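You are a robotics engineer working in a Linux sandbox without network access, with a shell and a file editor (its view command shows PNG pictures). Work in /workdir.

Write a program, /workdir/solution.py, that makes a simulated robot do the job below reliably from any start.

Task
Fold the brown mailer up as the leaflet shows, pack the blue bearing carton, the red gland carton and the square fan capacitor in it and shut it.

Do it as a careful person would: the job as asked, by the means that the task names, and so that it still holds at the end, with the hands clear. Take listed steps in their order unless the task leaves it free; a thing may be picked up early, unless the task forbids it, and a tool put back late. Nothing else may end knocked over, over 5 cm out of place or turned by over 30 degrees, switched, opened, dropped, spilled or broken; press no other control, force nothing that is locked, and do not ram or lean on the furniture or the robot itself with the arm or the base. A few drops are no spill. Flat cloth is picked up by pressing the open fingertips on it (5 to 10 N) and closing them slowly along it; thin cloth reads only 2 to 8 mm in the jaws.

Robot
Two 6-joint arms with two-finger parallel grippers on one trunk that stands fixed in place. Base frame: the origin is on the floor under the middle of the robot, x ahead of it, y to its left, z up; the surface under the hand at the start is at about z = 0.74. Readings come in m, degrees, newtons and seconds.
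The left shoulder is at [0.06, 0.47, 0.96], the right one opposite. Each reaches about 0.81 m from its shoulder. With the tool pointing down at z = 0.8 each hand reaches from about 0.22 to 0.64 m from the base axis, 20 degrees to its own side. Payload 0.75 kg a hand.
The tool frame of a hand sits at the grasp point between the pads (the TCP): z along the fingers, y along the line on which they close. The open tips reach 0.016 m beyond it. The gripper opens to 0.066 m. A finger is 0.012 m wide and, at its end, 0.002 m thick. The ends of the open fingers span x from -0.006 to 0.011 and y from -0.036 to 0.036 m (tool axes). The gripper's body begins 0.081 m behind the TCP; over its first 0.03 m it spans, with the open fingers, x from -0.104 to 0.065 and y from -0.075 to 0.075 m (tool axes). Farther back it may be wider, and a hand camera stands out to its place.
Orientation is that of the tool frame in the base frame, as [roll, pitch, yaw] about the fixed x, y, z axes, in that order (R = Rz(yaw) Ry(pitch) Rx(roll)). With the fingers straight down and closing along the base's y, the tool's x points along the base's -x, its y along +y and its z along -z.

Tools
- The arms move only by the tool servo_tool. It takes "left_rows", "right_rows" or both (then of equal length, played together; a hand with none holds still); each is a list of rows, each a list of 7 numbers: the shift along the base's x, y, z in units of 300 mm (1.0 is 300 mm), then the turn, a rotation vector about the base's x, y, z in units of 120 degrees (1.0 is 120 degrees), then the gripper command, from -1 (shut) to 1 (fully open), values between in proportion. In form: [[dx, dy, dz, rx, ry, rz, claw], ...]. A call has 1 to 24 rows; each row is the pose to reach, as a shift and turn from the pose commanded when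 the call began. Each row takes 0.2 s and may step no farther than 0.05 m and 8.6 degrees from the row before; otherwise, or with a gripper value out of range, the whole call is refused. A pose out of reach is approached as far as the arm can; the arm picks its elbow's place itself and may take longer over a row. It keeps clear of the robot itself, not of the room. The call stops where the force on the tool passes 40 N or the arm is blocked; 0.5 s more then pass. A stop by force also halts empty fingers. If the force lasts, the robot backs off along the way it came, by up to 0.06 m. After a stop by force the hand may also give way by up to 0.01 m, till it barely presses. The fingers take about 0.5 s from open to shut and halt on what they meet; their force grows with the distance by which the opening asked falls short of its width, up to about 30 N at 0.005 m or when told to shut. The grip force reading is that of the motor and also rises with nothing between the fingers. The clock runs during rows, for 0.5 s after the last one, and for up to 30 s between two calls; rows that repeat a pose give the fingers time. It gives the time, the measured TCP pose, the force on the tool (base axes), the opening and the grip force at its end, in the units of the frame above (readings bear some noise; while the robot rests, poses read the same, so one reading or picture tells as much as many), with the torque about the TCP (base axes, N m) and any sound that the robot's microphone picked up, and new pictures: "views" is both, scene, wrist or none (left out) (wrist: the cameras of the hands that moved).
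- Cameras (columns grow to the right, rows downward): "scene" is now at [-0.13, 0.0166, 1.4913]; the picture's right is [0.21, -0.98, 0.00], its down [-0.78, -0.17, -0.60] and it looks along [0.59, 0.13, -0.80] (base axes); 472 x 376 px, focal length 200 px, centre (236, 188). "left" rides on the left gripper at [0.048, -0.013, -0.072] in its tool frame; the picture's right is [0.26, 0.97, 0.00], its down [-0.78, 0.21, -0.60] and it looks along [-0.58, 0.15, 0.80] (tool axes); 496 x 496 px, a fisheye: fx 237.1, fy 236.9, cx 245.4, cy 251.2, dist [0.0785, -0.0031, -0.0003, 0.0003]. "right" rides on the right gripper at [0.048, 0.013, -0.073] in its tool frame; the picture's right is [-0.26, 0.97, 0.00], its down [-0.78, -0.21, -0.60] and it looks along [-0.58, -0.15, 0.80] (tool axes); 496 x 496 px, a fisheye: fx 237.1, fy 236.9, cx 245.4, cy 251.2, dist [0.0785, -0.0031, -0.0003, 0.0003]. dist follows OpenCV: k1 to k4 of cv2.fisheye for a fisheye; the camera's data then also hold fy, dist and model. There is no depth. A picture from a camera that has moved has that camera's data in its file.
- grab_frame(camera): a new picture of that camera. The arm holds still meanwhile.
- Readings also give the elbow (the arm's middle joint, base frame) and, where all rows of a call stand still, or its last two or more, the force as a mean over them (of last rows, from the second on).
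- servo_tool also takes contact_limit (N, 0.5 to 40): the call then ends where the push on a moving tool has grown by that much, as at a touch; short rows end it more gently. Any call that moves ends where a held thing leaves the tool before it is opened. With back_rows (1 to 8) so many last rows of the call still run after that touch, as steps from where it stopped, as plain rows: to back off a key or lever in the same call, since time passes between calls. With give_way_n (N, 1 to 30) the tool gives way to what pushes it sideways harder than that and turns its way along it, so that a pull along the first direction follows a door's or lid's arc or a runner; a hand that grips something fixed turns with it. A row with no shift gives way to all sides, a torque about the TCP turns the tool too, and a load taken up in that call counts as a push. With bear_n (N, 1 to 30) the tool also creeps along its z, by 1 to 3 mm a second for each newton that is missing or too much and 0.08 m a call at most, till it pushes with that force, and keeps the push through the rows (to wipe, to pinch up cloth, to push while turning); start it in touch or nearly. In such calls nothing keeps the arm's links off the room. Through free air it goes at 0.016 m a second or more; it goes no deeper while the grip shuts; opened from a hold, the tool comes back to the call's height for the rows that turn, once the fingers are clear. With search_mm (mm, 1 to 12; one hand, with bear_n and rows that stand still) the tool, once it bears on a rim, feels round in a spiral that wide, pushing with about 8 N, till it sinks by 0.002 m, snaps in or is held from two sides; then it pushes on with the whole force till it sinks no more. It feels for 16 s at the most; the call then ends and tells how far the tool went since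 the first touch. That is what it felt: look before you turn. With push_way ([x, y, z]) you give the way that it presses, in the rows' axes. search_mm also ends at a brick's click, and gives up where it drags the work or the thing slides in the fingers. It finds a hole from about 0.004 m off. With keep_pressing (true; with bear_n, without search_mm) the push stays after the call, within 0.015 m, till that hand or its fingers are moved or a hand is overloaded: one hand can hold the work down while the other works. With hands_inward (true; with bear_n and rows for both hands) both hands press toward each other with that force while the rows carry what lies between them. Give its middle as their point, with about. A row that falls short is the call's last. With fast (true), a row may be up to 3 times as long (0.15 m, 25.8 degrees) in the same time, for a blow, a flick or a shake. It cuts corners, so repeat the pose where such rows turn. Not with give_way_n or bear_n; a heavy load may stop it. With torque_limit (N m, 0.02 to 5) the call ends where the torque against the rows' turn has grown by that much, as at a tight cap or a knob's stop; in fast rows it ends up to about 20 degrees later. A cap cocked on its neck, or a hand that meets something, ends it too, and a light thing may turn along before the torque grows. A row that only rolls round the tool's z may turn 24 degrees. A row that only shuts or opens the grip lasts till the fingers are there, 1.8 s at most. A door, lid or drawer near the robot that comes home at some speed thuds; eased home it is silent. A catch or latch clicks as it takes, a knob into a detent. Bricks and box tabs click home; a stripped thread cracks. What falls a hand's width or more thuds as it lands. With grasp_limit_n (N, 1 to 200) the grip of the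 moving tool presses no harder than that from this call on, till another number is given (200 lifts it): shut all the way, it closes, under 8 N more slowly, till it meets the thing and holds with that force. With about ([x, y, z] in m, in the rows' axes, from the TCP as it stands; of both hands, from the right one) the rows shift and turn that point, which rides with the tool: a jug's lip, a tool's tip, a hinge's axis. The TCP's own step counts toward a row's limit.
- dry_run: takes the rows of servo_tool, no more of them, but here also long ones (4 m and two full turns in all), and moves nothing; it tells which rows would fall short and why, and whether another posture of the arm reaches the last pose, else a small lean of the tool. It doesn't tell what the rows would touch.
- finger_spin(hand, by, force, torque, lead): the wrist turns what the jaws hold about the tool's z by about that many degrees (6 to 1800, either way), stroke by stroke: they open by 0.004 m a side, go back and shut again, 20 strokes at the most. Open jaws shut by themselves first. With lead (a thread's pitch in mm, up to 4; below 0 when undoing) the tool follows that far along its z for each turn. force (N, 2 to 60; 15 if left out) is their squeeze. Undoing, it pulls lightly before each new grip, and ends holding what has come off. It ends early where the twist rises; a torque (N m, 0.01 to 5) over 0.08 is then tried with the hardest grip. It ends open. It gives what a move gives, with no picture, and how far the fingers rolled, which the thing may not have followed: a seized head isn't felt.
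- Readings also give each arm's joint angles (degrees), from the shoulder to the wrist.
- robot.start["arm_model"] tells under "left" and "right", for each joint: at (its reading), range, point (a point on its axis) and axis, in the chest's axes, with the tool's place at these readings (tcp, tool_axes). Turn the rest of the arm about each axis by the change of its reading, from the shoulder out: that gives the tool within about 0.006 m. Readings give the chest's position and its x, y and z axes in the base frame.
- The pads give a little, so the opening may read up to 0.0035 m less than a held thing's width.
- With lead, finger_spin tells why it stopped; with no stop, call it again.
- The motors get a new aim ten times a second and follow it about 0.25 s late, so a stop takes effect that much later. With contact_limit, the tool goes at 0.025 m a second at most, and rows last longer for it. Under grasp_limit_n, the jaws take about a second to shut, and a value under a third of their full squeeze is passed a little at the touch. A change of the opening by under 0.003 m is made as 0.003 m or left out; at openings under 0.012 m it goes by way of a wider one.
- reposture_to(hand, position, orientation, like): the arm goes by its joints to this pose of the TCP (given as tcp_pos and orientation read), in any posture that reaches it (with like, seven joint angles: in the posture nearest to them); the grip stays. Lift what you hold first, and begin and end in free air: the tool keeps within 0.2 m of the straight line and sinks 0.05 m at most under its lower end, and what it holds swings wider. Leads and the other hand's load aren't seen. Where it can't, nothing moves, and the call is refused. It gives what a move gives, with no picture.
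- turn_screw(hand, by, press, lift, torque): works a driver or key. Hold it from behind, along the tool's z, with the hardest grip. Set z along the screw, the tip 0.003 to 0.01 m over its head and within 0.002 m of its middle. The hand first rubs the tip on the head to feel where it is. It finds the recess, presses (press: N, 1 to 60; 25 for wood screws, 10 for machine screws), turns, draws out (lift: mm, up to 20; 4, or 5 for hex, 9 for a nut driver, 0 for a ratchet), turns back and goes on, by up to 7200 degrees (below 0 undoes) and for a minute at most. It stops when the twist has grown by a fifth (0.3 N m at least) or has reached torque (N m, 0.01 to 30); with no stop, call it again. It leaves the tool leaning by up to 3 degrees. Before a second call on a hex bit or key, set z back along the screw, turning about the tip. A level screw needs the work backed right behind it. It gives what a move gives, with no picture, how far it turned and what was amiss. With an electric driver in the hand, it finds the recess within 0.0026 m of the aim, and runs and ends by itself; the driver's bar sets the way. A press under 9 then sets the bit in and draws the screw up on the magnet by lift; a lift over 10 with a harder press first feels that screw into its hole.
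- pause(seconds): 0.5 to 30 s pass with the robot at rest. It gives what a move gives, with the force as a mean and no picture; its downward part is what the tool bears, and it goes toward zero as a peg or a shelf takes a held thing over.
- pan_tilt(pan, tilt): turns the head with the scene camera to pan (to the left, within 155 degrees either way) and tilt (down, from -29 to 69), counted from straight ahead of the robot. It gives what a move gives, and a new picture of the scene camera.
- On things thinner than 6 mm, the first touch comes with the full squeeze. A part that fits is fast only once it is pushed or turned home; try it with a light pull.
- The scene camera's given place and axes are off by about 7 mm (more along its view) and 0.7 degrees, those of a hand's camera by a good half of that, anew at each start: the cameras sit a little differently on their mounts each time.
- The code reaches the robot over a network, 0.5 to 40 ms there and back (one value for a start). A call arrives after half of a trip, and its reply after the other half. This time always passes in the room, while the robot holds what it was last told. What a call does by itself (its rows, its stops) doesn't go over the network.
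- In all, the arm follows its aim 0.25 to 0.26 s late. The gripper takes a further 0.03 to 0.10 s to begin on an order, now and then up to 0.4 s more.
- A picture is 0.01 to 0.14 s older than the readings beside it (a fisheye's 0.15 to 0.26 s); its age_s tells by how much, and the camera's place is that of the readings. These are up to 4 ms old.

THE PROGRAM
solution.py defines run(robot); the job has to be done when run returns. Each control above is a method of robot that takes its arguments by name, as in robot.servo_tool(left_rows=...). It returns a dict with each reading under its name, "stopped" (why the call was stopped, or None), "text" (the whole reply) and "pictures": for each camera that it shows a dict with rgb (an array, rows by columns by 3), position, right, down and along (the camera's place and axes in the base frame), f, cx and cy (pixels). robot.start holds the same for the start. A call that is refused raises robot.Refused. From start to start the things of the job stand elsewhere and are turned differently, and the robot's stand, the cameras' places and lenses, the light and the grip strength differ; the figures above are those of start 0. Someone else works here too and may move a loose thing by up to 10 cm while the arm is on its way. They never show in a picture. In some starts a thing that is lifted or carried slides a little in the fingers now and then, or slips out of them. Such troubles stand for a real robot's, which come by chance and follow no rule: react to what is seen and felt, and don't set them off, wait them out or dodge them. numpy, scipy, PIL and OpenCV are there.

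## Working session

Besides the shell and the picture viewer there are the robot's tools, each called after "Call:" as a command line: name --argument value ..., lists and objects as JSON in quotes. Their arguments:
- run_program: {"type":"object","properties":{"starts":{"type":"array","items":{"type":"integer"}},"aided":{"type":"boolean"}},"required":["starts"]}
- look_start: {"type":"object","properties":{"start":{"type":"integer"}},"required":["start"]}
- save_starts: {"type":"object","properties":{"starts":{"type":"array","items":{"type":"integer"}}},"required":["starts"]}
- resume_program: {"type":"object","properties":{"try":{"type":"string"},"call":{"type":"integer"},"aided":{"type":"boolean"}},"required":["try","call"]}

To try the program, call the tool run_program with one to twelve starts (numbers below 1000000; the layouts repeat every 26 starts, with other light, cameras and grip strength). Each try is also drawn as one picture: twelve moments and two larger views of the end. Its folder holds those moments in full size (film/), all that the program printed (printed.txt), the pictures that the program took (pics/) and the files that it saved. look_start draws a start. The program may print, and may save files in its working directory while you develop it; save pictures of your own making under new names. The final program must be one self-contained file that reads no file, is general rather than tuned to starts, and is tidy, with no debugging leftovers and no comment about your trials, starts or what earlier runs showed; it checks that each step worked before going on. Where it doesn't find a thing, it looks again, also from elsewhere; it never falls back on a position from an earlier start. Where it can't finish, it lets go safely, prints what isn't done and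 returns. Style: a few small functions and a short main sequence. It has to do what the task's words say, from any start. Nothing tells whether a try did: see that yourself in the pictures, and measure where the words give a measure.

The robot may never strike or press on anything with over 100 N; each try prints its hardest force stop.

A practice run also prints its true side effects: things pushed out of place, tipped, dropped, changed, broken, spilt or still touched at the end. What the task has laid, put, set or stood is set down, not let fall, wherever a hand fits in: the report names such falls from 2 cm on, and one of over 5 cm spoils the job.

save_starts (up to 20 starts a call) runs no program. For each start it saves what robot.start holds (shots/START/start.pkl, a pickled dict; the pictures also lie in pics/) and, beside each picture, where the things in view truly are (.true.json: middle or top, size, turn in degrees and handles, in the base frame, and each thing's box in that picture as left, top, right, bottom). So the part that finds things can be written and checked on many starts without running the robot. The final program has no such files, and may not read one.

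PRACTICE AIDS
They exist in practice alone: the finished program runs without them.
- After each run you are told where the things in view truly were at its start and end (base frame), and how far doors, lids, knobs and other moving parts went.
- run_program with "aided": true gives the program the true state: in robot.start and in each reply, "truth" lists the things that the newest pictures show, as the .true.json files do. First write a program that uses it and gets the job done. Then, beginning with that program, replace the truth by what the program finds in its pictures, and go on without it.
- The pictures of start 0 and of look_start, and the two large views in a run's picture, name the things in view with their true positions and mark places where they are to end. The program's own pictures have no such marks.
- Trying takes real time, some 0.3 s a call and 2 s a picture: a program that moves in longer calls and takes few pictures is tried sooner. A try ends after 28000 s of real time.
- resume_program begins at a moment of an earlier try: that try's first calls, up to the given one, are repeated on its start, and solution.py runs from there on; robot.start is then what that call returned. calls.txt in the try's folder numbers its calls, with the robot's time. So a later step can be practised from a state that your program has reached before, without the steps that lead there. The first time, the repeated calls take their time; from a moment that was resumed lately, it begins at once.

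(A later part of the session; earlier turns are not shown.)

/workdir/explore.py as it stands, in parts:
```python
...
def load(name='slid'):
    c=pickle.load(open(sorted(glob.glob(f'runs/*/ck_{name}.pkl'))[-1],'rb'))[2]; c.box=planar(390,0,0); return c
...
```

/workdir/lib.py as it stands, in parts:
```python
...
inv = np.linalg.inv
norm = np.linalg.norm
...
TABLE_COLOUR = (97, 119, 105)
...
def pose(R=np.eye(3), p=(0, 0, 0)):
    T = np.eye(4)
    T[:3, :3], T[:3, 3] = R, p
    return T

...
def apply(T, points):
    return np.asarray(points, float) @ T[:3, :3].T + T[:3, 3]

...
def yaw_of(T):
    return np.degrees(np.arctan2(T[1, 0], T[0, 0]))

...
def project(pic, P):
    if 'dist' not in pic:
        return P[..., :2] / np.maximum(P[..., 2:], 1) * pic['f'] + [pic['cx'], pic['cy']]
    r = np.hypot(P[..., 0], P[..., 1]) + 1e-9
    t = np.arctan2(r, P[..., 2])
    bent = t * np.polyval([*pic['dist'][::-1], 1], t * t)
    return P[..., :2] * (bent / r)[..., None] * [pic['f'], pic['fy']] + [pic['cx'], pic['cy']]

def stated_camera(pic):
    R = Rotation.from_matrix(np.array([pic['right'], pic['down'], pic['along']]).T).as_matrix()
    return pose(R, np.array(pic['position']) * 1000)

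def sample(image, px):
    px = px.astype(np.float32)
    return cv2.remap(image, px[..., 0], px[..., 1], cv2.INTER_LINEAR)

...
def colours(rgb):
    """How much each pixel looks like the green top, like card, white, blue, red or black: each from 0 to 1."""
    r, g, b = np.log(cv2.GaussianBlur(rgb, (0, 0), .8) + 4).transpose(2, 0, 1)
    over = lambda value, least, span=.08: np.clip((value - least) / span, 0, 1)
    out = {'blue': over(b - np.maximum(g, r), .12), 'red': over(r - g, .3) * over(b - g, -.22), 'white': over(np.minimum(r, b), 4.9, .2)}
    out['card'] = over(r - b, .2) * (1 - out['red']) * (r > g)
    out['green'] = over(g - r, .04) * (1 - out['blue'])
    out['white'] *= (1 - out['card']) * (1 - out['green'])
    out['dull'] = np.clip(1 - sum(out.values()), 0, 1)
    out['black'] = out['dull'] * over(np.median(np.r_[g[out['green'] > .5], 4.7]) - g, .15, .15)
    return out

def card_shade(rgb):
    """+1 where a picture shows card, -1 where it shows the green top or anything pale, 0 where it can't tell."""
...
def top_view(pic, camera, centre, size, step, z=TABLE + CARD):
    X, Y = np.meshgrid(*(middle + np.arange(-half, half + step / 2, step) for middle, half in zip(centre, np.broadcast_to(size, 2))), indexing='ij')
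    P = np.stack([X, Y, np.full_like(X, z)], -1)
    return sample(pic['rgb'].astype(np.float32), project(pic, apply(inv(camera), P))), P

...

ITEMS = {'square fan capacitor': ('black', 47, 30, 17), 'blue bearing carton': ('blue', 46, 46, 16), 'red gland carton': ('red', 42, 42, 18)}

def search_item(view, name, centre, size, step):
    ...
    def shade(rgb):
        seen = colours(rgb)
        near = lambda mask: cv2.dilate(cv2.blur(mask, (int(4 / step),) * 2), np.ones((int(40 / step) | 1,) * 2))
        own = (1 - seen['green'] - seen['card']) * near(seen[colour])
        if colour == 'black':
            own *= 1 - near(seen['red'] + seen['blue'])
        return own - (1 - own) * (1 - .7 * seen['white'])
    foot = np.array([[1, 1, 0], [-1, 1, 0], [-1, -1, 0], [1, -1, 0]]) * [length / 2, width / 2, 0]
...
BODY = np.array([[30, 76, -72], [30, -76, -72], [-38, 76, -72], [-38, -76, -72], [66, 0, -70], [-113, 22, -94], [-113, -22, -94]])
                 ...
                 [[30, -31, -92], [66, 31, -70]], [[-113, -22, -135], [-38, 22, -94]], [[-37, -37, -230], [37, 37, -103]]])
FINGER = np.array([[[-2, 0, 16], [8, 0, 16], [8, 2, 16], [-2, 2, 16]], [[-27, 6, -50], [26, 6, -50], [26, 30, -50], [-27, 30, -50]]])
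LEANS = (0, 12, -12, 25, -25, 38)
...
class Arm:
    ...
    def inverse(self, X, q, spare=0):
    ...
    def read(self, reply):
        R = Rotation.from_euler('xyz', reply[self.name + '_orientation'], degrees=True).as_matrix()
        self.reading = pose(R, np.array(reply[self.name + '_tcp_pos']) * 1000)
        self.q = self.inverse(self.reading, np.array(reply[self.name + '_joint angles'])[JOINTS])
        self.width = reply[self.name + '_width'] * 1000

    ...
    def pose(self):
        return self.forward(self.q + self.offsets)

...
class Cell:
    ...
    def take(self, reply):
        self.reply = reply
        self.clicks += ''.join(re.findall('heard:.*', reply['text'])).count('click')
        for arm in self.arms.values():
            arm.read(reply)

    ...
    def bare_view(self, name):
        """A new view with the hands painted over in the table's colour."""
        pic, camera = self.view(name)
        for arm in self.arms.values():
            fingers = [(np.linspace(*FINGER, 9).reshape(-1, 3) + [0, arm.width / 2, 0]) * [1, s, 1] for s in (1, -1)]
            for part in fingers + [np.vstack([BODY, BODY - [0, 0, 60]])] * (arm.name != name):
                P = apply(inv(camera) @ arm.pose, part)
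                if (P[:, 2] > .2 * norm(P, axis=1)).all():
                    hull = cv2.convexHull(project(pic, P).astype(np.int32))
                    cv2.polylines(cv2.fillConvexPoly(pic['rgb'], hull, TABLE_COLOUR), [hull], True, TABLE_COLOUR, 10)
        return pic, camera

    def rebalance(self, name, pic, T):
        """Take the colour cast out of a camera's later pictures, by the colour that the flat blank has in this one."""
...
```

Call:
resume_program --try "034_start25" --call 510 --aided true

```text
start 25: the program crashed; ended at 759 s after 132 calls; force stops 0; side effects: none; picture: runs/035_start25/film.png
truly, at the start (base frame, m): brown mailer middle [0.243, 0.058, 0.741], turned -94.0 degrees; blue bearing carton middle [0.4, 0.296, 0.748], turned 110.0 degrees; brown mailer inside top [0.247, 0.058, 0.743], turned -94.0 degrees; red gland carton middle [0.571, 0.367, 0.749], turned 108.0 degrees; square fan capacitor middle [0.488, -0.165, 0.748], turned -101.0 degrees; brown mailer right back ear middle [0.321, -0.068, 0.741], turned to 0.0 degrees (shut 90.0, open 0.0); brown mailer right outer wall middle [0.234, -0.072, 0.741], turned to -0.0 degrees (shut 90.0, open 0.0); brown mailer right wall top middle [0.231, -0.107, 0.741], turned to 0.0 degrees (shut 90.0, open 0.0); brown mailer back wall middle [0.331, 0.052, 0.741], turned to -0.0 degrees (shut 90.0, open 0.0); brown mailer right inner wall middle [0.229, -0.141, 0.741], turned to 0.0 degrees (shut 90.0, open 0.0); brown mailer right lid wing middle [0.409, -0.064, 0.741], turned to 0.0 degrees (shut 90.0, open 0.0); brown mailer right front ear middle [0.148, -0.056, 0.741], turned to -0.0 degrees (shut 90.0, open 0.0); brown mailer left inner wall middle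 [0.256, 0.257, 0.741], turned to 0.0 degrees (shut 90.0, open 0.0); brown mailer lid middle [0.417, 0.046, 0.741], turned to -0.0 degrees (shut 90.0, open 0.0); brown mailer front wall middle [0.155, 0.064, 0.741], turned to -0.0 degrees (shut 90.0, open 0.0); brown mailer left wall top middle [0.254, 0.222, 0.741], turned to 0.0 degrees (shut 90.0, open 0.0)
truly, at the end (base frame, m): brown mailer middle [0.346, 0.031, 0.741], turned -86.0 degrees; blue bearing carton middle [0.398, 0.44, 0.748], turned 112.0 degrees; brown mailer inside top [0.35, 0.031, 0.743], turned -86.0 degrees; red gland carton middle [0.571, 0.367, 0.749], turned 108.0 degrees; square fan capacitor middle [0.404, -0.451, 0.748], turned -101.0 degrees; blue motor stator middle [0.338, -0.74, 0.765], turned -90.0 degrees; brown mailer left lid wing middle [0.394, 0.145, 0.86], turned to 1.0 degrees (shut 90.0, open 0.0); brown mailer left wall top middle [0.339, 0.126, 0.805], turned to 79.8 degrees (shut 90.0, open 0.0); brown mailer right lid wing middle [0.41, -0.075, 0.86], turned to 0.9 degrees (shut 90.0, open 0.0); brown mailer left outer wall middle [0.339, 0.129, 0.773], turned to 89.6 degrees (shut 90.0, open 0.0); brown mailer left inner wall middle [0.34, 0.122, 0.775], turned to 99.5 degrees (shut 90.0, open 0.0); brown mailer right wall top middle [0.353, -0.064, 0.804], turned to 91.8 degrees (shut 90.0, open 0.0); brown mailer right inner wall middle [0.353, -0.06, 0.773], turned to 87.5 degrees (shut 90.0, open 0.0); little yellow capacitor middle [0.445, -0.86, 0.762], turned -90.0 degrees; brown mailer right front ear middle [0.322, -0.066, 0.772], turned to 89.5 degrees (shut 90.0, open 0.0); drive end shield middle [0.265, -0.83, 0.779], turned -90.0 degrees
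truly, parts that move: brown mailer right back ear turns from 90 (shut) to 0 (open) degrees: 0 at the start, -8.2 to 158.2 on the way, 89.5 at the end; brown mailer right outer wall turns from 90 (shut) to 0 (open) degrees: -0 at the start, -0 to 90.4 on the way, 89.6 at the end; brown mailer right wall top turns from 90 (shut) to 0 (open) degrees: 0 at the start, -0.2 to 98.3 on the way, 91.8 at the end; brown mailer back wall turns from 90 (shut) to 0 (open) degrees: -0 at the start, -0 to 89.6 on the way, 89.6 at the end; brown mailer right inner wall turns from 90 (shut) to 0 (open) degrees: 0 at the start, 0 to 110.2 on the way, 87.5 at the end; brown mailer right lid wing turns from 90 (shut) to 0 (open) degrees: 0 at the start, 0 to 1 on the way, 0.9 at the end; brown mailer right front ear turns from 90 (shut) to 0 (open) degrees: -0 at the start, -4.3 to 172 on the way, 89.5 at the end; brown mailer left inner wall turns from 90 (shut) to 0 (open) degrees: 0 at the start, 0 to 100.7 on the way, 99.5 at the end
itor 56.5 [ 487. -164.] 80.0 [ 488. -165.  748. -101.    0.]
down [ 0.3 -0.7  4.7]
grip 46.2
close square fan capacitor 63.8 [ 402.7 -451. ] 75.0 [ 404. -451.  748. -101.    0.]
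item L [-32.  463.9 228.9] 65.3 R [  43.7 -448.3   74.6] 66.0 box=([0.346, 0.031, 0.741], 4.0, 0) Ltop=79.8 Rtop=91.8 Louter=89.6 Linner=99.5 RfrontE=89.5 Rinner=87.5
close square fan capacitor 64.3 [ 401.7 -451. ] 77.5 [ 404. -451.  748. -101.    0.]
item L [-31.9 463.8 229.1] 65.3 R [  44.4 -449.    76.2] 66.0 box=([0.346, 0.031, 0.741], 4.0, 0) Ltop=79.8 Rtop=91.8 Louter=89.6 Linner=99.5 RfrontE=89.5 Rinner=87.5
pick square fan capacitor 31.9 [ 401.7 -451. ] 80.0 [ 404. -451.  748. -101.    0.]
close square fan capacitor 63.9 [ 402.7 -451. ] 82.5 [ 404. -451.  748. -101.    0.]
item L [-31.9 463.8 229.2] 65.3 R [  42.3 -449.2   73.4] 66.0 box=([0.346, 0.031, 0.741], 4.0, 0) Ltop=79.8 Rtop=91.8 Louter=89.6 Linner=99.5 RfrontE=89.5 Rinner=87.5
pick square fan capacitor 35.3 [ 403.7 -451. ] 97.5 [ 404. -451.  748. -101.    0.]
close square fan capacitor 64.9 [ 401.7 -451. ] 80.0 [ 404. -451.  748. -101.    0.]
item L [-31.8 463.8 229.3] 65.3 R [  44.5 -448.    74. ] 66.0 box=([0.346, 0.031, 0.741], 4.0, 0) Ltop=79.8 Rtop=91.8 Louter=89.6 RfrontE=89.5 Rinner=87.5 Linner=99.5
pick square fan capacitor 34.1 [ 400.7 -451. ] 80.0 [ 404. -451.  748. -101.    0.]
close square fan capacitor 64.7 [ 402.7 -451. ] 82.5 [ 404. -451.  748. -101.    0.]
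item L [-31.8 463.8 229.4] 65.3 R [  43.2 -447.8   71.8] 66.0 box=([0.346, 0.031, 0.741], 4.0, 0) Ltop=79.8 Rtop=91.8 Louter=89.6 RfrontE=89.5 Rinner=87.5 Linner=99.5
pick square fan capacitor 35.6 [ 405.7 -452. ] 97.5 [ 404. -451.  748. -101.    0.]
close square fan capacitor 64.9 [ 402.7 -451. ] 80.0 [ 404. -451.  748. -101.    0.]
item L [-31.8 463.8 229.4] 65.3 R [  43.  -449.1   73.6] 66.0 box=([0.346, 0.031, 0.741], 4.0, 0) Ltop=79.8 Rtop=91.8 Louter=89.6 RfrontE=89.5 Linner=99.5 Rinner=87.5
pick square fan capacitor 30.5 [ 406.7 -452. ] 92.5 [ 404. -451.  748. -101.    0.]
Traceback (most recent call last):
  File "solution.py", line 23, in run
    pack(c,name)
    ~~~~^^^^^^^^
  File "/workdir/job.py", line 448, in pack
    raise Stuck(f'the {name} could not be packed')
job.Stuck: the square fan capacitor could not be packed
```

```bash
cd /workdir && head -32 runs/035_start25/printed.txt | cut -c1-250; ls runs/035_start25/pics | tail -20; cat runs/035_start25/calls.txt | tail -22 | cut -c1-100
```

```text
resumed /workdir/runs/034_start25/ck_sides.pkl
top6 L [-9.9 94.7 34.6] 8.6 R [-19.8 -90.2  69.9] 0.0 box=([0.357, -0.002, 0.742], 0.0, 0) Linner=100.6 Louter=89.7 Ltop=79.7 Rtop=81.9 LfrontE=89.5 LbackE=89.5 Rinner=97.4 Router=90.2 RfrontE=90.0 RbackE=89.7
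top14 L [-10.   94.5  34.8] 8.6 R [-19.7 -91.   69. ] 0.0 box=([0.357, -0.002, 0.742], 0.0, 0) Linner=100.6 Louter=89.7 Ltop=79.7 Rtop=91.5 LfrontE=89.5 LbackE=89.5 Router=89.5 Rinner=87.9 RfrontE=89.5 RbackE=89.5
topfree L [-10.2  94.2  35. ] 8.6 R [-19.3 -95.2  84.8] 0.0 box=([0.356, -0.003, 0.742], 0.0, 0) Linner=100.6 Louter=89.7 Ltop=79.7 LfrontE=89.5 Rtop=91.8 LbackE=89.5 Router=89.6 Rinner=87.5 RfrontE=89.5 RbackE=89.5
look l r n 430 moved 2.3 [359.3  -2.2  -0. ] err [ 3.3  0.8 -0. ] Rinner=98/87.5 Rtop=82/91.8 lid=4/0.2
tray L [-59.7 203.  132.4] 29.7 R [ -61.9 -197.4  134.1] 0.0 box=([0.356, -0.003, 0.741], 0.0, 0) Rtop=91.8 Ltop=79.8 Router=89.6 Louter=89.6 Rinner=87.5 Linner=99.5 RbackE=89.5 front=89.1 LbackE=89.5
MARK tray call 537 t 628.9
{'square fan capacitor': array([520., 640.]), 'blue bearing carton': array([402.2, 442.3]), 'red gland carton': array([568., 376.])} 624.0
spot square fan capacitor scene 33.9 [ 504. -168.] [ 488. -165.  748. -101.    0.]
spot square fan capacitor left 16.5 [180. 656.] [ 488. -165.  748. -101.    0.]
spot square fan capacitor right 45.8 [ 316. -124.] [ 488. -165.  748. -101.    0.]
spot blue bearing carton scene 50.9 [404. 448.] [398. 440. 748. 112.   0.]
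spot red gland carton scene 44.7 [568. 376.] [571. 367. 749. 108.   0.]
close square fan capacitor 48.2 [ 333. -121.] 0.0 [ 488. -165.  748. -101.    0.]
item L [-32.5 463.4 225.8] 65.3 R [ -43.6 -153.2   66.2] 66.0 box=([0.356, -0.003, 0.741], 0.0, 0) Rtop=91.8 RfrontE=89.5 Router=89.6 Rinner=87.5 front=89.1 back=89.1 Linner=99.5 Ltop=79.8
spot square fan capacitor scene 35.3 [ 504. -168.] [ 488. -165.  748. -101.    0.]
spot square fan capacitor left 16.5 [180. 676.] [ 488. -165.  748. -101.    0.]
spot square fan capacitor right 47.1 [ 316. -124.] [ 488. -165.  748. -101.    0.]
close square fan capacitor 54.2 [ 332. -121.] 0.0 [ 488. -165.  748. -101.    0.]
item L [-31.9 463.7 227.5] 65.3 R [ -43.7 -151.6   67. ] 66.0 box=([0.356, -0.003, 0.741], 0.0, 0) Rtop=91.8 RfrontE=89.5 Router=89.6 Rinner=87.5 front=89.1 back=89.1 Linner=99.5 Ltop=79.8
close square fan capacitor 43.6 [325. -90.] 2.5 [ 488. -165.  748. -101.    0.]
item L [-32.  463.8 227.8] 65.3 R [ -26.9 -118.7   74.4] 66.0 box=([0.346, 0.031, 0.741], 4.0, 0) Rtop=91.8 RfrontE=89.5 Router=89.6 Rinner=87.5 front=89.2 back=89.6 Ltop=79.8 Linner=99.5
spot square fan capacitor scene 38.7 [ 480. -156.] [ 488. -165.  748. -101.    0.]
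close square fan capacitor 51.9 [ 487. -165.] 80.0 [ 488. -165.  748. -101.    0.]
item L [-31.9 463.9 228.3] 65.3 R [ 129.2 -142.8   72.3] 66.0 box=([0.346, 0.031, 0.741], 4.0, 0) Rtop=91.8 Router=89.6 Rinner=87.5 RfrontE=89.5 back=89.6 front=89.2
pick square fan capacitor 56.5 [ 487. -164.] 80.0 [ 488. -165.  748. -101.    0.]
down [ 0.3 -0.7  4.7]
grip 46.2
close square fan capacitor 63.8 [ 402.7 -451. ] 75.0 [ 404. -451.  748. -101.    0.]
item L [-32.  463.9 228.9] 65.3 R [  43.7 -448.3   74.6] 66.0 box=([0.346, 0.031, 0.741], 4.0, 0) Ltop=79.8 Rtop=91.8 Louter=89.6 Linner=99.5 RfrontE=89.5 Rinner=87.5
close square fan capacitor 64.3 [ 401.7 -451. ] 77.5 [ 404. -451.  748. -101.    0.]
item L [-31.9 463.8 229.1] 65.3 R [  44.4 -449.    76.2] 66.0 box=([0.346, 0.031, 0.741], 4.0, 0) Ltop=79.8 Rtop=91.8 Louter=89.6 Linner=99.5 RfrontE=89.5 Rinner=87.5
674_right.json
674_right.png
679_right.json
679_right.png
680_right.json
680_right.png
685_right.json
685_right.png
690_right.json
690_right.png
691_right.json
691_right.png
696_right.json
696_right.png
699_right.json
699_right.png
700_right.json
700_right.png
703_right.json
703_right.png
621 736.9 s servo_tool
622 738.0 s servo_tool
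623 739.1 s servo_tool
624 740.2 s servo_tool
625 740.3 s grab_frame
626 743.0 s servo_tool
627 744.1 s servo_tool
628 745.2 s servo_tool
629 746.4 s servo_tool
630 746.4 s grab_frame
631 746.5 s grab_frame
632 749.1 s servo_tool
633 750.2 s servo_tool
634 751.3 s servo_tool
635 751.3 s grab_frame
636 754.1 s servo_tool
637 755.2 s servo_tool
638 755.2 s grab_frame
639 755.3 s grab_frame
640 757.9 s servo_tool
641 759.0 s servo_tool
642 759.0 s grab_frame
```

```bash
cd /workdir && ls runs/035_start25/pics/*.png | awk -F/ '{printf $4" "}'; cat mont.py
```

```text
580_scene.png 582_scene.png 584_scene.png 589_scene.png 590_left.png 591_right.png 592_scene.png 593_left.png 594_right.png 597_scene.png 598_left.png 599_right.png 600_scene.png 601_scene.png 607_right.png 608_right.png 614_scene.png 615_left.png 616_right.png 621_right.png 622_right.png 623_scene.png 628_right.png 629_right.png 633_scene.png 637_right.png 638_right.png 640_right.png 652_right.png 653_right.png 661_right.png 662_right.png 667_right.png 670_right.png 671_right.png 674_right.png 679_right.png 680_right.png 685_right.png 690_right.png 691_right.png 696_right.png 699_right.png 700_right.png 703_right.png import sys
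from PIL import Image, ImageDraw
def mont(files,out,cols=3,scale=1,rot=False):
    ims=[Image.open(f).convert('RGB') for f in files]
    ims=[im.rotate(180) if ('left' in f or 'right' in f) and rot else im for im,f in zip(ims,files)]
    w=int(max(i.width for i in ims)*scale); h=int(max(i.height for i in ims)*scale)
    rows=(len(ims)+cols-1)//cols
    W=Image.new('RGB',(w*cols,h*rows))
    for j,(im,f) in enumerate(zip(ims,files)):
        im=im.resize((int(im.width*scale),int(im.height*scale)),Image.BICUBIC)
        ImageDraw.Draw(im).text((2,2),f.split('/')[-1][:-4],fill=(255,255,0))
        W.paste(im,((j%cols)*w,(j//cols)*h))
    W.save(out)
if __name__=='__main__':
    mont(sys.argv[4:],sys.argv[1],int(sys.argv[2]),float(sys.argv[3]),True)
```

```bash
cd /workdir/runs/035_start25/pics && python3 ../../../mont.py ../../../v/a.png 3 0.9 597_scene.png 599_right.png 607_right.png 637_right.png 661_right.png 667_right.png
```

```text
(no output)
```

View /workdir/v/a.png

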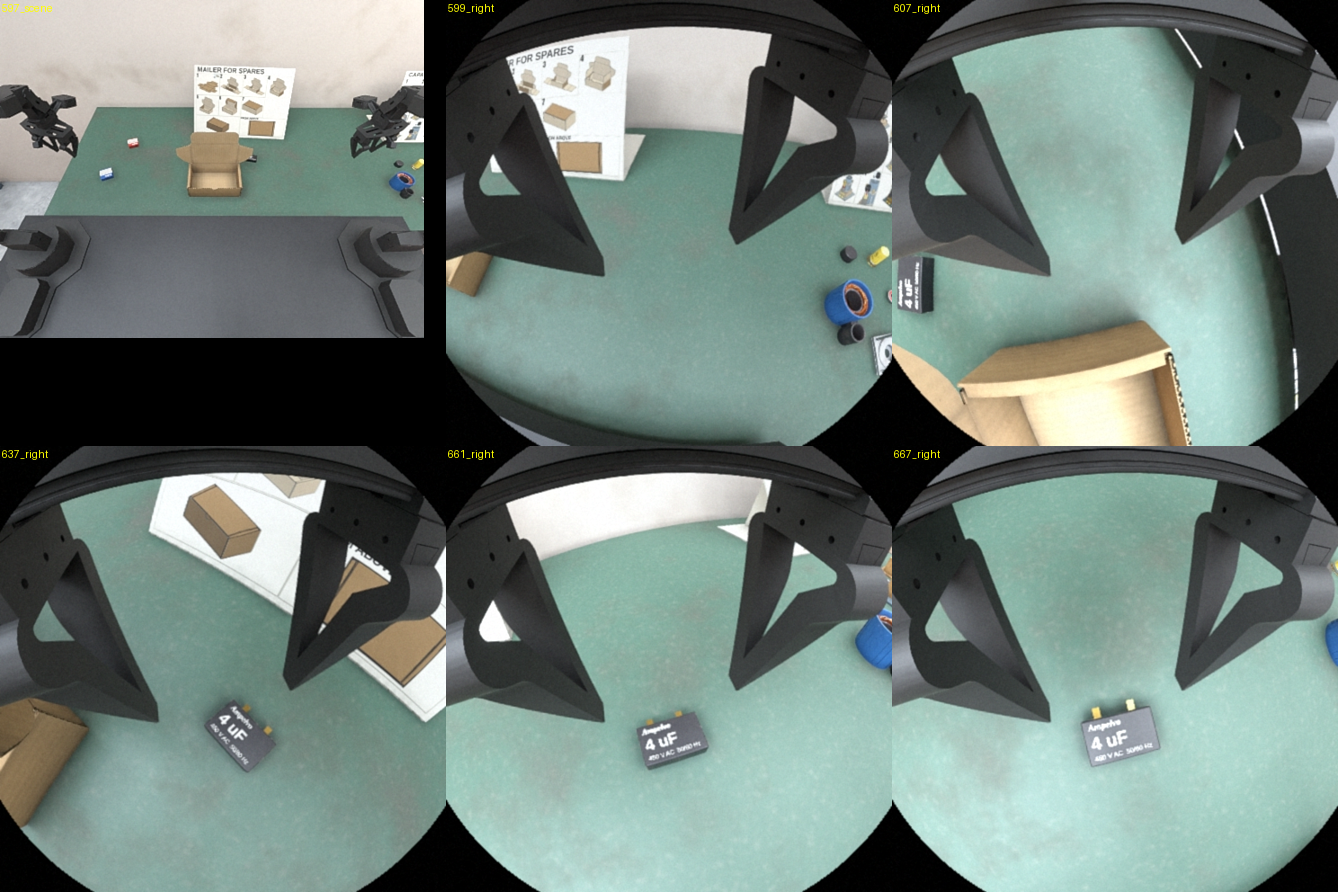

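```bash
cd /workdir && cat > t11.py <<'E'
from explore import *
from PIL import Image
c=pickle.load(open('runs/035_start25/ck_tray.pkl','rb'))[2]; print(c.balance)
ims=[]
for n in ('599_right','607_right','637_right','661_right','667_right','597_scene'):
    rgb=np.array(Image.open(f'runs/035_start25/pics/{n}.png').convert('RGB'))*c.balance[n[4:]]
    rgb=rgb.astype(np.float32)
    r,g,b=np.log(cv2.GaussianBlur(rgb,(0,0),.8)+4).transpose(2,0,1)
    t=g-(r+b)/2
    im=cv2.applyColorMap(np.clip((t+.1)/.3*255,0,255).astype(np.uint8),cv2.COLORMAP_JET)[...,::-1]
    if 'right' in n: im=im[::-1,::-1]
    ims.append(cv2.resize(np.ascontiguousarray(im),(420,420)))
Image.fromarray(np.vstack([np.hstack(ims[:3]),np.hstack(ims[3:])])).save('v/a.png')
E
python3 t11.py; cat t6.py; cat t8.py
```

```text
{'scene': array([0.9, 0.9, 0.8]), 'left': array([1.1, 1. , 1. ]), 'right': array([0.8, 0.7, 0.7])}
import pickle,json,glob,numpy as np,cv2,time
from PIL import Image
from lib import *
np.set_printoptions(suppress=True,precision=0,linewidth=200)
ims=[]
for k in range(26):
    st=pickle.load(open(f'shots/{k}/start.pkl','rb'))
    t=json.load(open(glob.glob(f'/workdir/shots/{k}/pics/*scene*.true.json')[0])); t={x['name']:x for x in (t if isinstance(t,list) else t.get('things',t))}
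    pic=st['pictures']['scene']; pic['rgb']=pic['rgb'].astype(np.float32); cam=stated_camera(pic); t0=time.time()
    box,sc=search_mailer((pic,cam),{},np.array([330,30]),220,np.arange(-50,51,3))
    card=(cv2.erode(cover(pic,inv(cam)@box,panel_frames({})),np.ones((5,5)))>0)&(card_shade(pic['rgb'])>.5)
    pic['rgb']=(pic['rgb']*CARD_COLOUR/np.median(pic['rgb'][card],0)).astype(np.float32)
    m=t['brown mailer']; out=f"{k} {sc:.2f} {box[:2,3]-np.array(m['centre'][:2])*1000} {yaw_of(box)-m['yaw']-90:.0f} foot {free_depth((pic,cam)):.0f} x {m['centre'][0]*1000:.0f}"
    for n in ITEMS:
        T,sc=search_item((pic,cam),n,np.array([460,0]),(270,620),4); m=t[n]; p=180 if n[0]=='s' else 90
        cam2='right' if n[0]=='s' else 'left'; p2=st['pictures'][cam2]; p2['rgb']=p2['rgb'].astype(np.float32); T2,s2=search_item((p2,stated_camera(p2)),n,np.array(m['centre'][:2])*1000,60,1)
        out+=f" || {s2:.2f} {(yaw_of(T2)-m['yaw']+p/2)%p-p/2:.0f}"
        out+=f" | {sc:.2f} {T[:2,3]-np.array(m['centre'][:2])*1000}"
    print(out,round(time.time()-t0,1))
    s=colours(top_view(pic,cam,[450,0],700,4,TABLE)[0])
    im=sum(s[k][...,None]*np.array(v) for k,v in dict(green=(0,100,0),card=(200,160,0),white=(255,255,255),blue=(0,0,255),red=(255,0,0),black=(0,0,0)).items())
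    ims.append(np.clip(im,0,255).astype(np.uint8)[::-1,::-1][75:255])
ims+=[ims[0]*0]*2
Image.fromarray(np.vstack([np.hstack(ims[i:i+4]) for i in range(0,28,4)])).save('v/a.png')
import pickle,json,glob,numpy as np,time
from job import *
for k in range(26):
    st=pickle.load(open(f'shots/{k}/start.pkl','rb'))
    t=json.load(open(glob.glob(f'/workdir/shots/{k}/pics/*scene*.true.json')[0])); t={x['name']:x for x in (t if isinstance(t,list) else t.get('things',t))}
    class R: start=st
    c=Cell(R); m=t['brown mailer']; c.box=planar(m['centre'][0]*1000,m['centre'][1]*1000,m['yaw']+90)
    for h,a in c.arms.items(): a.q=a.aim=a.inverse(lookout(h),a.q)
    c.items={n:planar(t[n]['centre'][0]*1000,t[n]['centre'][1]*1000,t[n]['yaw']) for n in ITEMS}
    pic=st['pictures']['scene']; pic['rgb']=pic['rgb'].astype(np.float32); scene=(pic,stated_camera(pic)); c.depth=free_depth(scene); x=np.clip(c.depth-305,290,390)
    out=f'{k} x{x:.0f}'; t0=time.time()
    for n in ITEMS:
        h=HANDS[int(c.items[n][1,3]<0)]; G=grasps(c,h,n,LEANS); way=in_the_way(c,c.items[n][:3,3],x)
        out+=f' | {n[:3]} {len(G)} {np.degrees(np.arccos(-G[0][2,2])) if G else -1:.0f}'
        if way and G:
            sp=parking(c,h,n,G[0],scene,x); out+=f' -> {sp[:2,3] if sp is not None else None}'
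        else: out+=f' pack {len(grasps(c,h,n,[-25 if n[0]=="s" else -8]))}'
    print(out,round(time.time()-t0,1))
print(c.arms['left'].limits.T)
```

View /workdir/v/a.png

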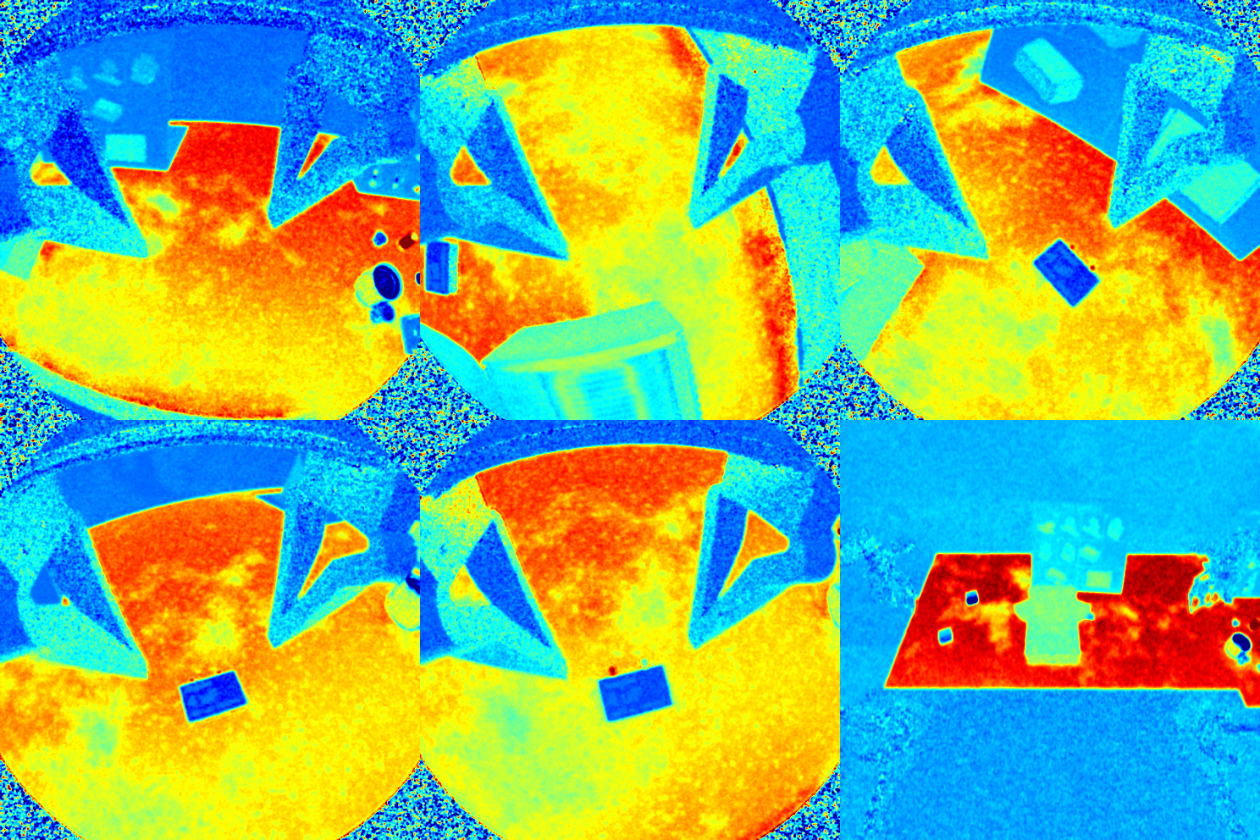

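```bash
cd /workdir && python3 - <<'E'
s=open('lib.py').read()
old=s[s.index("    out['dull'] = "):s.index("    return out\n\ndef card_shade")]
s=s.replace(old,"""    tint = g - (r + b) / 2
    out['grey'] = over(np.median(np.r_[tint[out['green'] > .5], .15]) - tint, .09, .05) * (1 - out['card']) * (1 - out['red']) * (1 - out['blue'])
""")
s=s.replace("('black', 47, 30, 17)","('grey', 47, 30, 17)")
old=s[s.index("        own = (1 - seen['green']"):s.index("        return own - (1 - own)")]
s=s.replace(old,"""        if colour == 'grey':
            own = seen['grey'] * (1 - near(seen['red'] + seen['blue'])) * near(seen['grey'] * (1 - seen['white']))
        else:
            own = (1 - seen['green'] - seen['card']) * near(seen[colour])
""")
s=s.replace("""def sample(image, px):
    px = px.astype(np.float32)
    return cv2.remap(image, px[..., 0], px[..., 1], cv2.INTER_LINEAR)""","""def sample(image, px, outside=0):
    px = px.astype(np.float32)
    return cv2.remap(image, px[..., 0], px[..., 1], cv2.INTER_LINEAR, borderValue=outside)""")
s=s.replace("project(pic, apply(inv(camera), P))), P","project(pic, apply(inv(camera), P)), TABLE_COLOUR), P")
s=s.replace("FINGER = np.array([[[-2, 0, 16], [8, 0, 16], [8, 2, 16], [-2, 2, 16]], [[-27, 6, -50], [26, 6, -50], [26, 30, -50], [-27, 30, -50]]])",
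"""FINGER = np.array([[[-2, 0, 16], [8, 0, 16], [8, 2, 16], [-2, 2, 16]], [[-27, 6, -50], [26, 6, -50], [26, 30, -50], [-27, 30, -50]],
                   [[-27, 6, -66], [20, 6, -66], [20, 75, -62], [-27, 75, -66]], [[-5, 20, -32], [20, 20, -32], [20, 75, -32], [-5, 75, -32]]])""")
old=s[s.index("        for arm in self.arms.values():\n            fingers ="):s.index("        return pic, camera\n\n    def rebalance")]
s=s.replace(old,"""        if name != 'scene':
            cv2.circle(pic['rgb'], (int(pic['cx']), int(pic['cy'])), 330, TABLE_COLOUR, 140)
        for arm in self.arms.values():
            fingers = [(np.linspace(*ends, 9).reshape(-1, 3) + [0, arm.width / 2, 0]) * [1, s, 1] for s in (1, -1) for ends in (FINGER[:2], FINGER[2:])]
            for part in fingers + [np.vstack([BODY, BODY - [0, 0, 60]])] * (arm.name != name):
                P = apply(inv(camera) @ arm.pose, part)
                P = P[P[:, 2] > .1 * norm(P, axis=1)]
                if len(P):
                    hull = cv2.convexHull(project(pic, P).astype(np.int32))
                    cv2.polylines(cv2.fillConvexPoly(pic['rgb'], hull, TABLE_COLOUR), [hull], True, TABLE_COLOUR, 10)
""")
open('lib.py','w').write(s)
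E
cat > t12.py <<'E'
from explore import *
from PIL import Image
import json
c=pickle.load(open('runs/035_start25/ck_tray.pkl','rb'))[2]
print(json.load(open('runs/035_start25/pics/599_right.json')))
def loadpic(run,n):
    f=glob.glob(f'runs/{run}*/pics/{n}_*.png')[0]; pic=json.load(open(f[:-3]+'json')); name=f.split('_')[-1][:-4]
    pic['rgb']=np.array(Image.open(f).convert('RGB')); return name,pic
class R:
    def grab_frame(s,camera): return {'pictures':{camera:s.pic}}
c.robot=R(); ims=[]
for n,at,size,step in ((599,(460,-400),(280,300),4),(607,(333,-121),50,1),(637,(488,-165),50,1),(661,(404,-451),50,1),(667,(404,-451),16,1),(597,(460,0),(280,640),4)):
    name,c.robot.pic=loadpic('035',n)
    if name!='scene':
        a=c.arms[name]; a.width=66
        if not hasattr(a,'m0'): a.m0=inv(pose(Rotation.from_matrix(np.array([[-.26,.97,0],[-.78,-.21,-.6],[-.58,-.15,.8]]).T).as_matrix(),[48,13,-73]))
        a.q=a.inverse(stated_camera(c.robot.pic)@a.m0,a.q)
    v=c.bare_view(name); T,sc=search_item(v,'square fan capacitor',np.array(at),size,step); print(n,sc,T[:2,3],yaw_of(T))
    im=np.clip(v[0]['rgb'],0,255).astype(np.uint8)
    ims.append(cv2.resize(np.ascontiguousarray(im[::-1,::-1] if name!='scene' else im),(330,330)))
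Image.fromarray(np.vstack([np.hstack(ims[:3]),np.hstack(ims[3:])])).save('v/b.png')
E
python3 t12.py; sed -i 's/black=(0,0,0)/grey=(90,0,90)/' t6.py; python3 t6.py
```

```text
{'position': [0.279, -0.4647, 1.0513], 'right': [-0.0925, 0.9951, -0.0343], 'down': [0.7885, 0.0942, 0.6078], 'along': [0.6081, 0.0292, -0.7933], 'f': 237.1, 'cx': 245.4, 'cy': 251.2, 'fy': 236.9, 'dist': [0.0785, -0.0031, -0.0003, 0.0003], 'model': 'fisheye', 'age_s': 0.228}
599 0.47359275817871094 [ 628. -308.] 90.0
607 0.058075856417417526 [ 283. -111.] 117.5
637 0.7142040729522705 [ 488. -165.] 72.5
661 0.6248515248298645 [ 400. -451.] 80.0
667 0.6313035488128662 [ 401. -452.] 72.5
597 0.3600088357925415 [ 636. -144.] 90.0
0 0.49 [-2. -1.] -1 foot 676 x 300 || 0.28 8 | 0.52 [300. 766.] || 0.61 4 | 0.33 [-2.  1.] || 0.68 6 | 0.47 [ -8. -14.] 0.2
1 0.66 [16. -9.] 1 foot 748 x 354 || 0.32 89 | 0.41 [161. 634.] || 0.68 4 | 0.48 [24. -8.] || 0.56 -2 | 0.49 [ 11. -10.] 0.3
2 0.54 [17.  1.] 1 foot 616 x 265 || 0.46 -4 | 0.39 [197. -81.] || 0.83 1 | 0.50 [14.  9.] || 0.41 -8 | 0.40 [ 7. 11.] 0.2
3 0.53 [20. -2.] 2 foot 632 x 310 || 0.54 0 | 0.37 [16. -7.] || 0.86 -2 | 0.43 [12. 23.] || 0.60 -2 | 0.41 [ 3. 12.] 0.2
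4 0.61 [-7.  4.] 0 foot 672 x 329 || 0.49 -4 | 0.44 [391. 684.] || 0.81 -1 | 0.43 [-6. 12.] || 0.49 1 | 0.43 [-1. 16.] 0.2
5 0.47 [1. 7.] -1 foot 744 x 273 || 0.41 -17 | 0.40 [314. 216.] || 0.73 -4 | 0.45 [-4. 11.] || 0.68 -2 | 0.49 [0. 5.] 0.3
6 0.64 [-7. -8.] -2 foot 664 x 357 || 0.46 2 | 0.45 [431. 667.] || 0.63 -2 | 0.52 [-23.   0.] || 0.54 -2 | 0.51 [ -5. -10.] 0.2
7 0.59 [-7.  5.] 0 foot 656 x 309 || 0.41 4 | 0.38 [-10. -11.] || 0.71 6 | 0.46 [-8.  5.] || 0.58 5 | 0.45 [-18.   0.] 0.3
8 0.51 [11.  9.] 1 foot 636 x 255 || 0.46 -4 | 0.42 [13. -4.] || 0.70 2 | 0.41 [ 9. 11.] || 0.62 0 | 0.41 [ 6. 10.] 0.2
9 0.56 [12. -1.] -1 foot 744 x 342 || 0.31 -8 | 0.46 [69. 91.] || 0.70 2 | 0.34 [16.  3.] || 0.52 2 | 0.44 [ 1. 11.] 0.2
10 0.61 [ 2. -7.] 0 foot 644 x 316 || 0.37 0 | 0.49 [348. 638.] || 0.85 4 | 0.48 [ 8. -8.] || 0.53 1 | 0.49 [  3. -10.] 0.2
11 0.54 [8. 2.] -1 foot 684 x 318 || 0.47 6 | 0.48 [318. 723.] || 0.60 4 | 0.43 [10.  9.] || 0.67 0 | 0.43 [-5.  5.] 0.3
12 0.66 [-4.  7.] 1 foot 728 x 346 || 0.35 2 | 0.46 [ 1. 68.] || 0.44 22 | 0.50 [-17.  -3.] || 0.29 -10 | 0.48 [-9.  9.] 0.4
13 0.61 [ 7. -8.] 0 foot 652 x 351 || 0.42 -90 | 0.48 [470. 855.] || 0.88 -0 | 0.48 [10. -3.] || 0.67 -2 | 0.43 [ -2. -10.] 0.3
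14 0.44 [-6.  7.] 2 foot 708 x 316 || 0.55 6 | 0.41 [226. 198.] || 0.67 -1 | 0.48 [-9. 14.] || 0.60 -2 | 0.49 [-19.   9.] 0.3
15 0.59 [-4. -6.] -2 foot 676 x 322 || 0.43 -6 | 0.43 [164. 545.] || 0.16 -9 | 0.39 [ 3. -4.] || 0.50 0 | 0.48 [-16. -25.] 0.3
16 0.49 [-3. 13.] 1 foot 792 x 353 || 0.34 -69 | 0.43 [130. 374.] || 0.59 4 | 0.41 [-9. 26.] || 0.60 4 | 0.46 [-14.  14.] 0.3
17 0.66 [5. 1.] 0 foot 796 x 381 || 0.40 -7 | 0.44 [147. 322.] || 0.63 -1 | 0.48 [ 7. 12.] || 0.38 -23 | 0.50 [ 4. 12.] 0.3
18 0.52 [ 12. -12.] -1 foot 644 x 270 || 0.49 -2 | 0.51 [494. 601.] || 0.79 0 | 0.48 [ 10. -20.] || 0.54 1 | 0.59 [  5. -14.] 0.2
19 0.41 [33.  4.] -2 foot 660 x 253 || 0.36 -6 | 0.43 [411. 851.] || 0.46 -8 | 0.50 [30.  6.] || 0.48 -4 | 0.49 [18.  2.] 0.4
20 0.55 [3. 3.] -1 foot 720 x 343 || 0.40 87 | 0.51 [321. 209.] || 0.67 -4 | 0.49 [5. 4.] || 0.51 -6 | 0.44 [ 0. 12.] 0.4
21 0.61 [3. 6.] 1 foot 696 x 423 || 0.71 -0 | 0.40 [70. 48.] || 0.80 2 | 0.35 [ 2. 12.] || 0.35 2 | 0.44 [ 5. 21.] 0.3
22 0.60 [3. 6.] 0 foot 740 x 375 || 0.41 -20 | 0.42 [288. 807.] || 0.74 4 | 0.50 [6. 9.] || 0.73 0 | 0.49 [-2. 10.] 0.3
23 0.48 [ 7. -2.] 0 foot 644 x 271 || 0.53 4 | 0.49 [451. 708.] || 0.72 -4 | 0.40 [12.  1.] || 0.61 4 | 0.44 [10.  0.] 0.2
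24 0.55 [25.  1.] -1 foot 664 x 313 || 0.57 -10 | 0.38 [ 22. -14.] || 0.58 -2 | 0.53 [31.  6.] || 0.58 -3 | 0.41 [17.  7.] 0.3
25 0.45 [-17.  -4.] -1 foot 612 x 243 || 0.49 -12 | 0.38 [  0. -11.] || 0.83 -2 | 0.46 [-12.  -4.] || 0.71 4 | 0.44 [-19. -11.] 0.2
```

View /workdir/v/b.png

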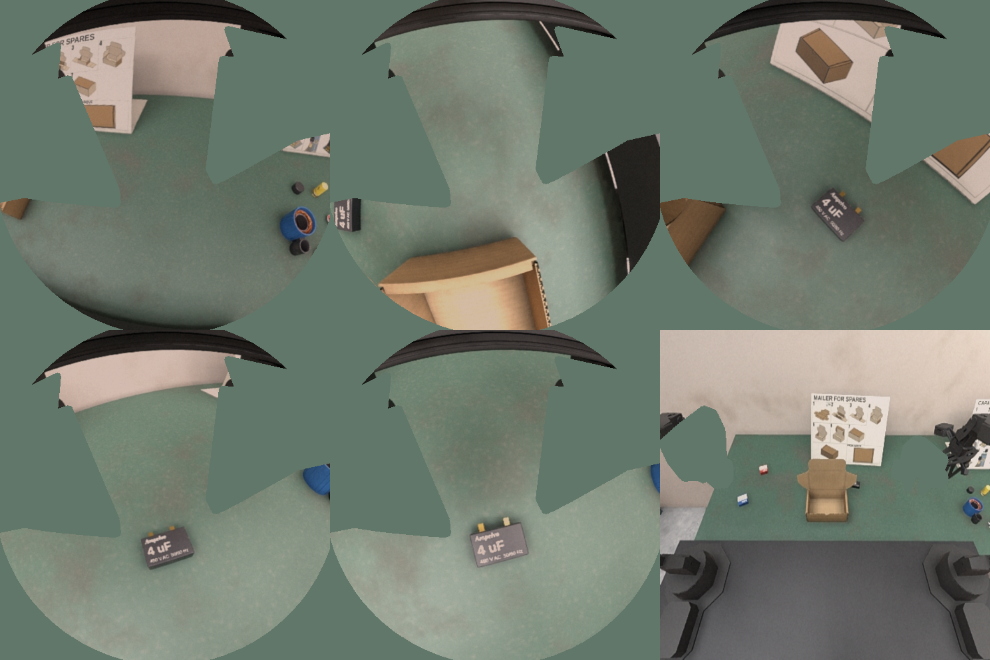

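```bash
cd /workdir && python3 - <<'E'
s=open('lib.py').read()
old=s[s.index("    tint = g - (r + b) / 2"):s.index("    return out\n\ndef card_shade")]
s=s.replace(old,"""    tint, top = g - (r + b) / 2, out['green'] > .5
    out['grey'] = over(np.median(np.r_[tint[top], .15]) - tint, .075, .05) * (1 - out['card']) * (1 - out['red']) * (1 - out['blue'])
    out['black'] = out['grey'] * over(np.median(np.r_[g[top], 4.7]) - g, .15, .15)
""")
s=s.replace("('grey', 47, 30, 17)","('black', 47, 30, 17)")
old=s[s.index("        if colour == 'grey':"):s.index("        return own - (1 - own)")]
s=s.replace(old,"""        own = (seen['grey'] + seen['red'] + seen['blue']) * near(seen[colour])
        if colour == 'black':
            own *= 1 - near(seen['red'] + seen['blue'])
""")
s=s.replace("""            cv2.circle(pic['rgb'], (int(pic['cx']), int(pic['cy'])), 330, TABLE_COLOUR, 140)
""","""            cv2.circle(pic['rgb'], (int(pic['cx']), int(pic['cy'])), 330, TABLE_COLOUR, 140)
            pic['rgb'][-70:] = TABLE_COLOUR
""")
open('lib.py','w').write(s)
E
python3 t12.py | tail -6; sed -i 's/grey=(90,0,90)/black=(0,0,0)/' t6.py; python3 t6.py
```

```text
599 0.18447643518447876 [ 632. -300.] 90.0
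607 0.05797708407044411 [ 283. -111.] 117.5
637 0.75285804271698 [ 488. -166.] 80.0
661 0.6605311036109924 [ 405. -453.] 80.0
667 0.351460337638855 [ 401. -452.] 72.5
597 0.295781672000885 [ 508. -168.] 0.0
0 0.49 [-2. -1.] -1 foot 676 x 300 || 0.34 8 | 0.53 [288. 762.] || 0.75 4 | 0.49 [-2.  1.] || 0.71 4 | 0.46 [ 0. -2.] 0.2
1 0.66 [16. -9.] 1 foot 748 x 354 || 0.35 -8 | 0.39 [221. -42.] || 0.84 4 | 0.54 [24. -8.] || 0.60 -2 | 0.46 [ 15. -10.] 0.3
2 0.54 [17.  1.] 1 foot 616 x 265 || 0.52 -1 | 0.42 [229.  79.] || 0.88 1 | 0.67 [14.  9.] || 0.71 -3 | 0.45 [7. 3.] 0.2
3 0.53 [20. -2.] 2 foot 632 x 310 || 0.60 3 | 0.49 [264. 105.] || 0.90 -2 | 0.58 [16. 23.] || 0.70 1 | 0.43 [11. 12.] 0.2
4 0.61 [-7.  4.] 0 foot 672 x 329 || 0.46 -4 | 0.45 [375. 680.] || 0.86 2 | 0.56 [-6.  8.] || 0.57 -2 | 0.48 [-9. 16.] 0.2
5 0.47 [1. 7.] -1 foot 744 x 273 || 0.45 -14 | 0.38 [334. 412.] || 0.81 -4 | 0.60 [ 0. 11.] || 0.77 -2 | 0.49 [0. 5.] 0.3
6 0.64 [-7. -8.] -2 foot 664 x 357 || 0.45 2 | 0.45 [427. 667.] || 0.80 -2 | 0.57 [-23.   0.] || 0.57 3 | 0.54 [ -5. -10.] 0.2
7 0.59 [-7.  5.] 0 foot 656 x 309 || 0.45 24 | 0.38 [6. 1.] || 0.82 6 | 0.50 [-8.  5.] || 0.74 5 | 0.44 [-6.  4.] 0.3
8 0.51 [11.  9.] 1 foot 636 x 255 || 0.46 -4 | 0.42 [457. 628.] || 0.78 2 | 0.52 [ 5. 11.] || 0.64 -2 | 0.42 [ 2. 10.] 0.2
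9 0.56 [12. -1.] -1 foot 744 x 342 || 0.31 -8 | 0.46 [69. 91.] || 0.78 2 | 0.45 [12.  3.] || 0.67 4 | 0.41 [5. 7.] 0.2
10 0.61 [ 2. -7.] 0 foot 644 x 316 || 0.41 -4 | 0.51 [348. 638.] || 0.89 4 | 0.55 [ 8. -8.] || 0.56 4 | 0.48 [ 3. -6.] 0.2
11 0.54 [8. 2.] -1 foot 684 x 318 || 0.51 4 | 0.44 [310. 719.] || 0.65 4 | 0.53 [6. 9.] || 0.69 0 | 0.46 [7. 9.] 0.3
12 0.66 [-4.  7.] 1 foot 728 x 346 || 0.37 2 | 0.43 [ 9. 64.] || 0.77 2 | 0.43 [7. 1.] || 0.55 8 | 0.45 [-9.  9.] 0.4
13 0.61 [ 7. -8.] 0 foot 652 x 351 || 0.43 3 | 0.50 [474. 855.] || 0.91 -0 | 0.64 [ 6. -3.] || 0.78 1 | 0.49 [10. -2.] 0.3
14 0.44 [-6.  7.] 2 foot 708 x 316 || 0.59 6 | 0.43 [6. 6.] || 0.76 1 | 0.51 [-9. 14.] || 0.69 1 | 0.48 [-15.  13.] 0.3
15 0.59 [-4. -6.] -2 foot 676 x 322 || 0.47 -20 | 0.45 [200. 621.] || 0.11 -14 | 0.58 [-5. -8.] || 0.56 -2 | 0.48 [-16. -17.] 0.3
16 0.49 [-3. 13.] 1 foot 792 x 353 || 0.34 -69 | 0.42 [130. 374.] || 0.73 4 | 0.60 [-9. 22.] || 0.66 4 | 0.44 [-10.  22.] 0.3
17 0.66 [5. 1.] 0 foot 796 x 381 || 0.45 -7 | 0.45 [143. 322.] || 0.85 2 | 0.57 [ 7. 12.] || 0.37 -0 | 0.55 [ 8. 12.] 0.3
18 0.52 [ 12. -12.] -1 foot 644 x 270 || 0.41 -12 | 0.52 [494. 601.] || 0.91 0 | 0.55 [ 10. -16.] || 0.61 1 | 0.59 [  5. -14.] 0.2
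19 0.41 [33.  4.] -2 foot 660 x 253 || 0.43 -6 | 0.44 [ 31. -17.] || 0.81 -5 | 0.60 [30.  6.] || 0.76 -4 | 0.47 [30. 18.] 0.4
20 0.55 [3. 3.] -1 foot 720 x 343 || 0.42 10 | 0.52 [305. 209.] || 0.80 -4 | 0.56 [5. 8.] || 0.68 -4 | 0.48 [-4.  8.] 0.4
21 0.61 [3. 6.] 1 foot 696 x 423 || 0.76 -0 | 0.40 [-6. 60.] || 0.88 2 | 0.60 [2. 8.] || 0.36 0 | 0.36 [ 5. 21.] 0.3
22 0.60 [3. 6.] 0 foot 740 x 375 || 0.44 -20 | 0.47 [212. 179.] || 0.85 4 | 0.57 [ 2. 13.] || 0.72 2 | 0.49 [ 2. 18.] 0.3
23 0.48 [ 7. -2.] 0 foot 644 x 271 || 0.56 4 | 0.51 [459. 712.] || 0.86 -2 | 0.43 [8. 1.] || 0.58 -2 | 0.41 [10.  0.] 0.2
24 0.55 [25.  1.] -1 foot 664 x 313 || 0.40 -10 | 0.41 [ 22. -14.] || 0.74 -2 | 0.54 [27.  6.] || 0.64 -6 | 0.45 [21.  3.] 0.3
25 0.45 [-17.  -4.] -1 foot 612 x 243 || 0.55 -12 | 0.38 [124. 153.] || 0.85 -2 | 0.52 [-12.  -4.] || 0.73 4 | 0.48 [-15.  -7.] 0.2
```

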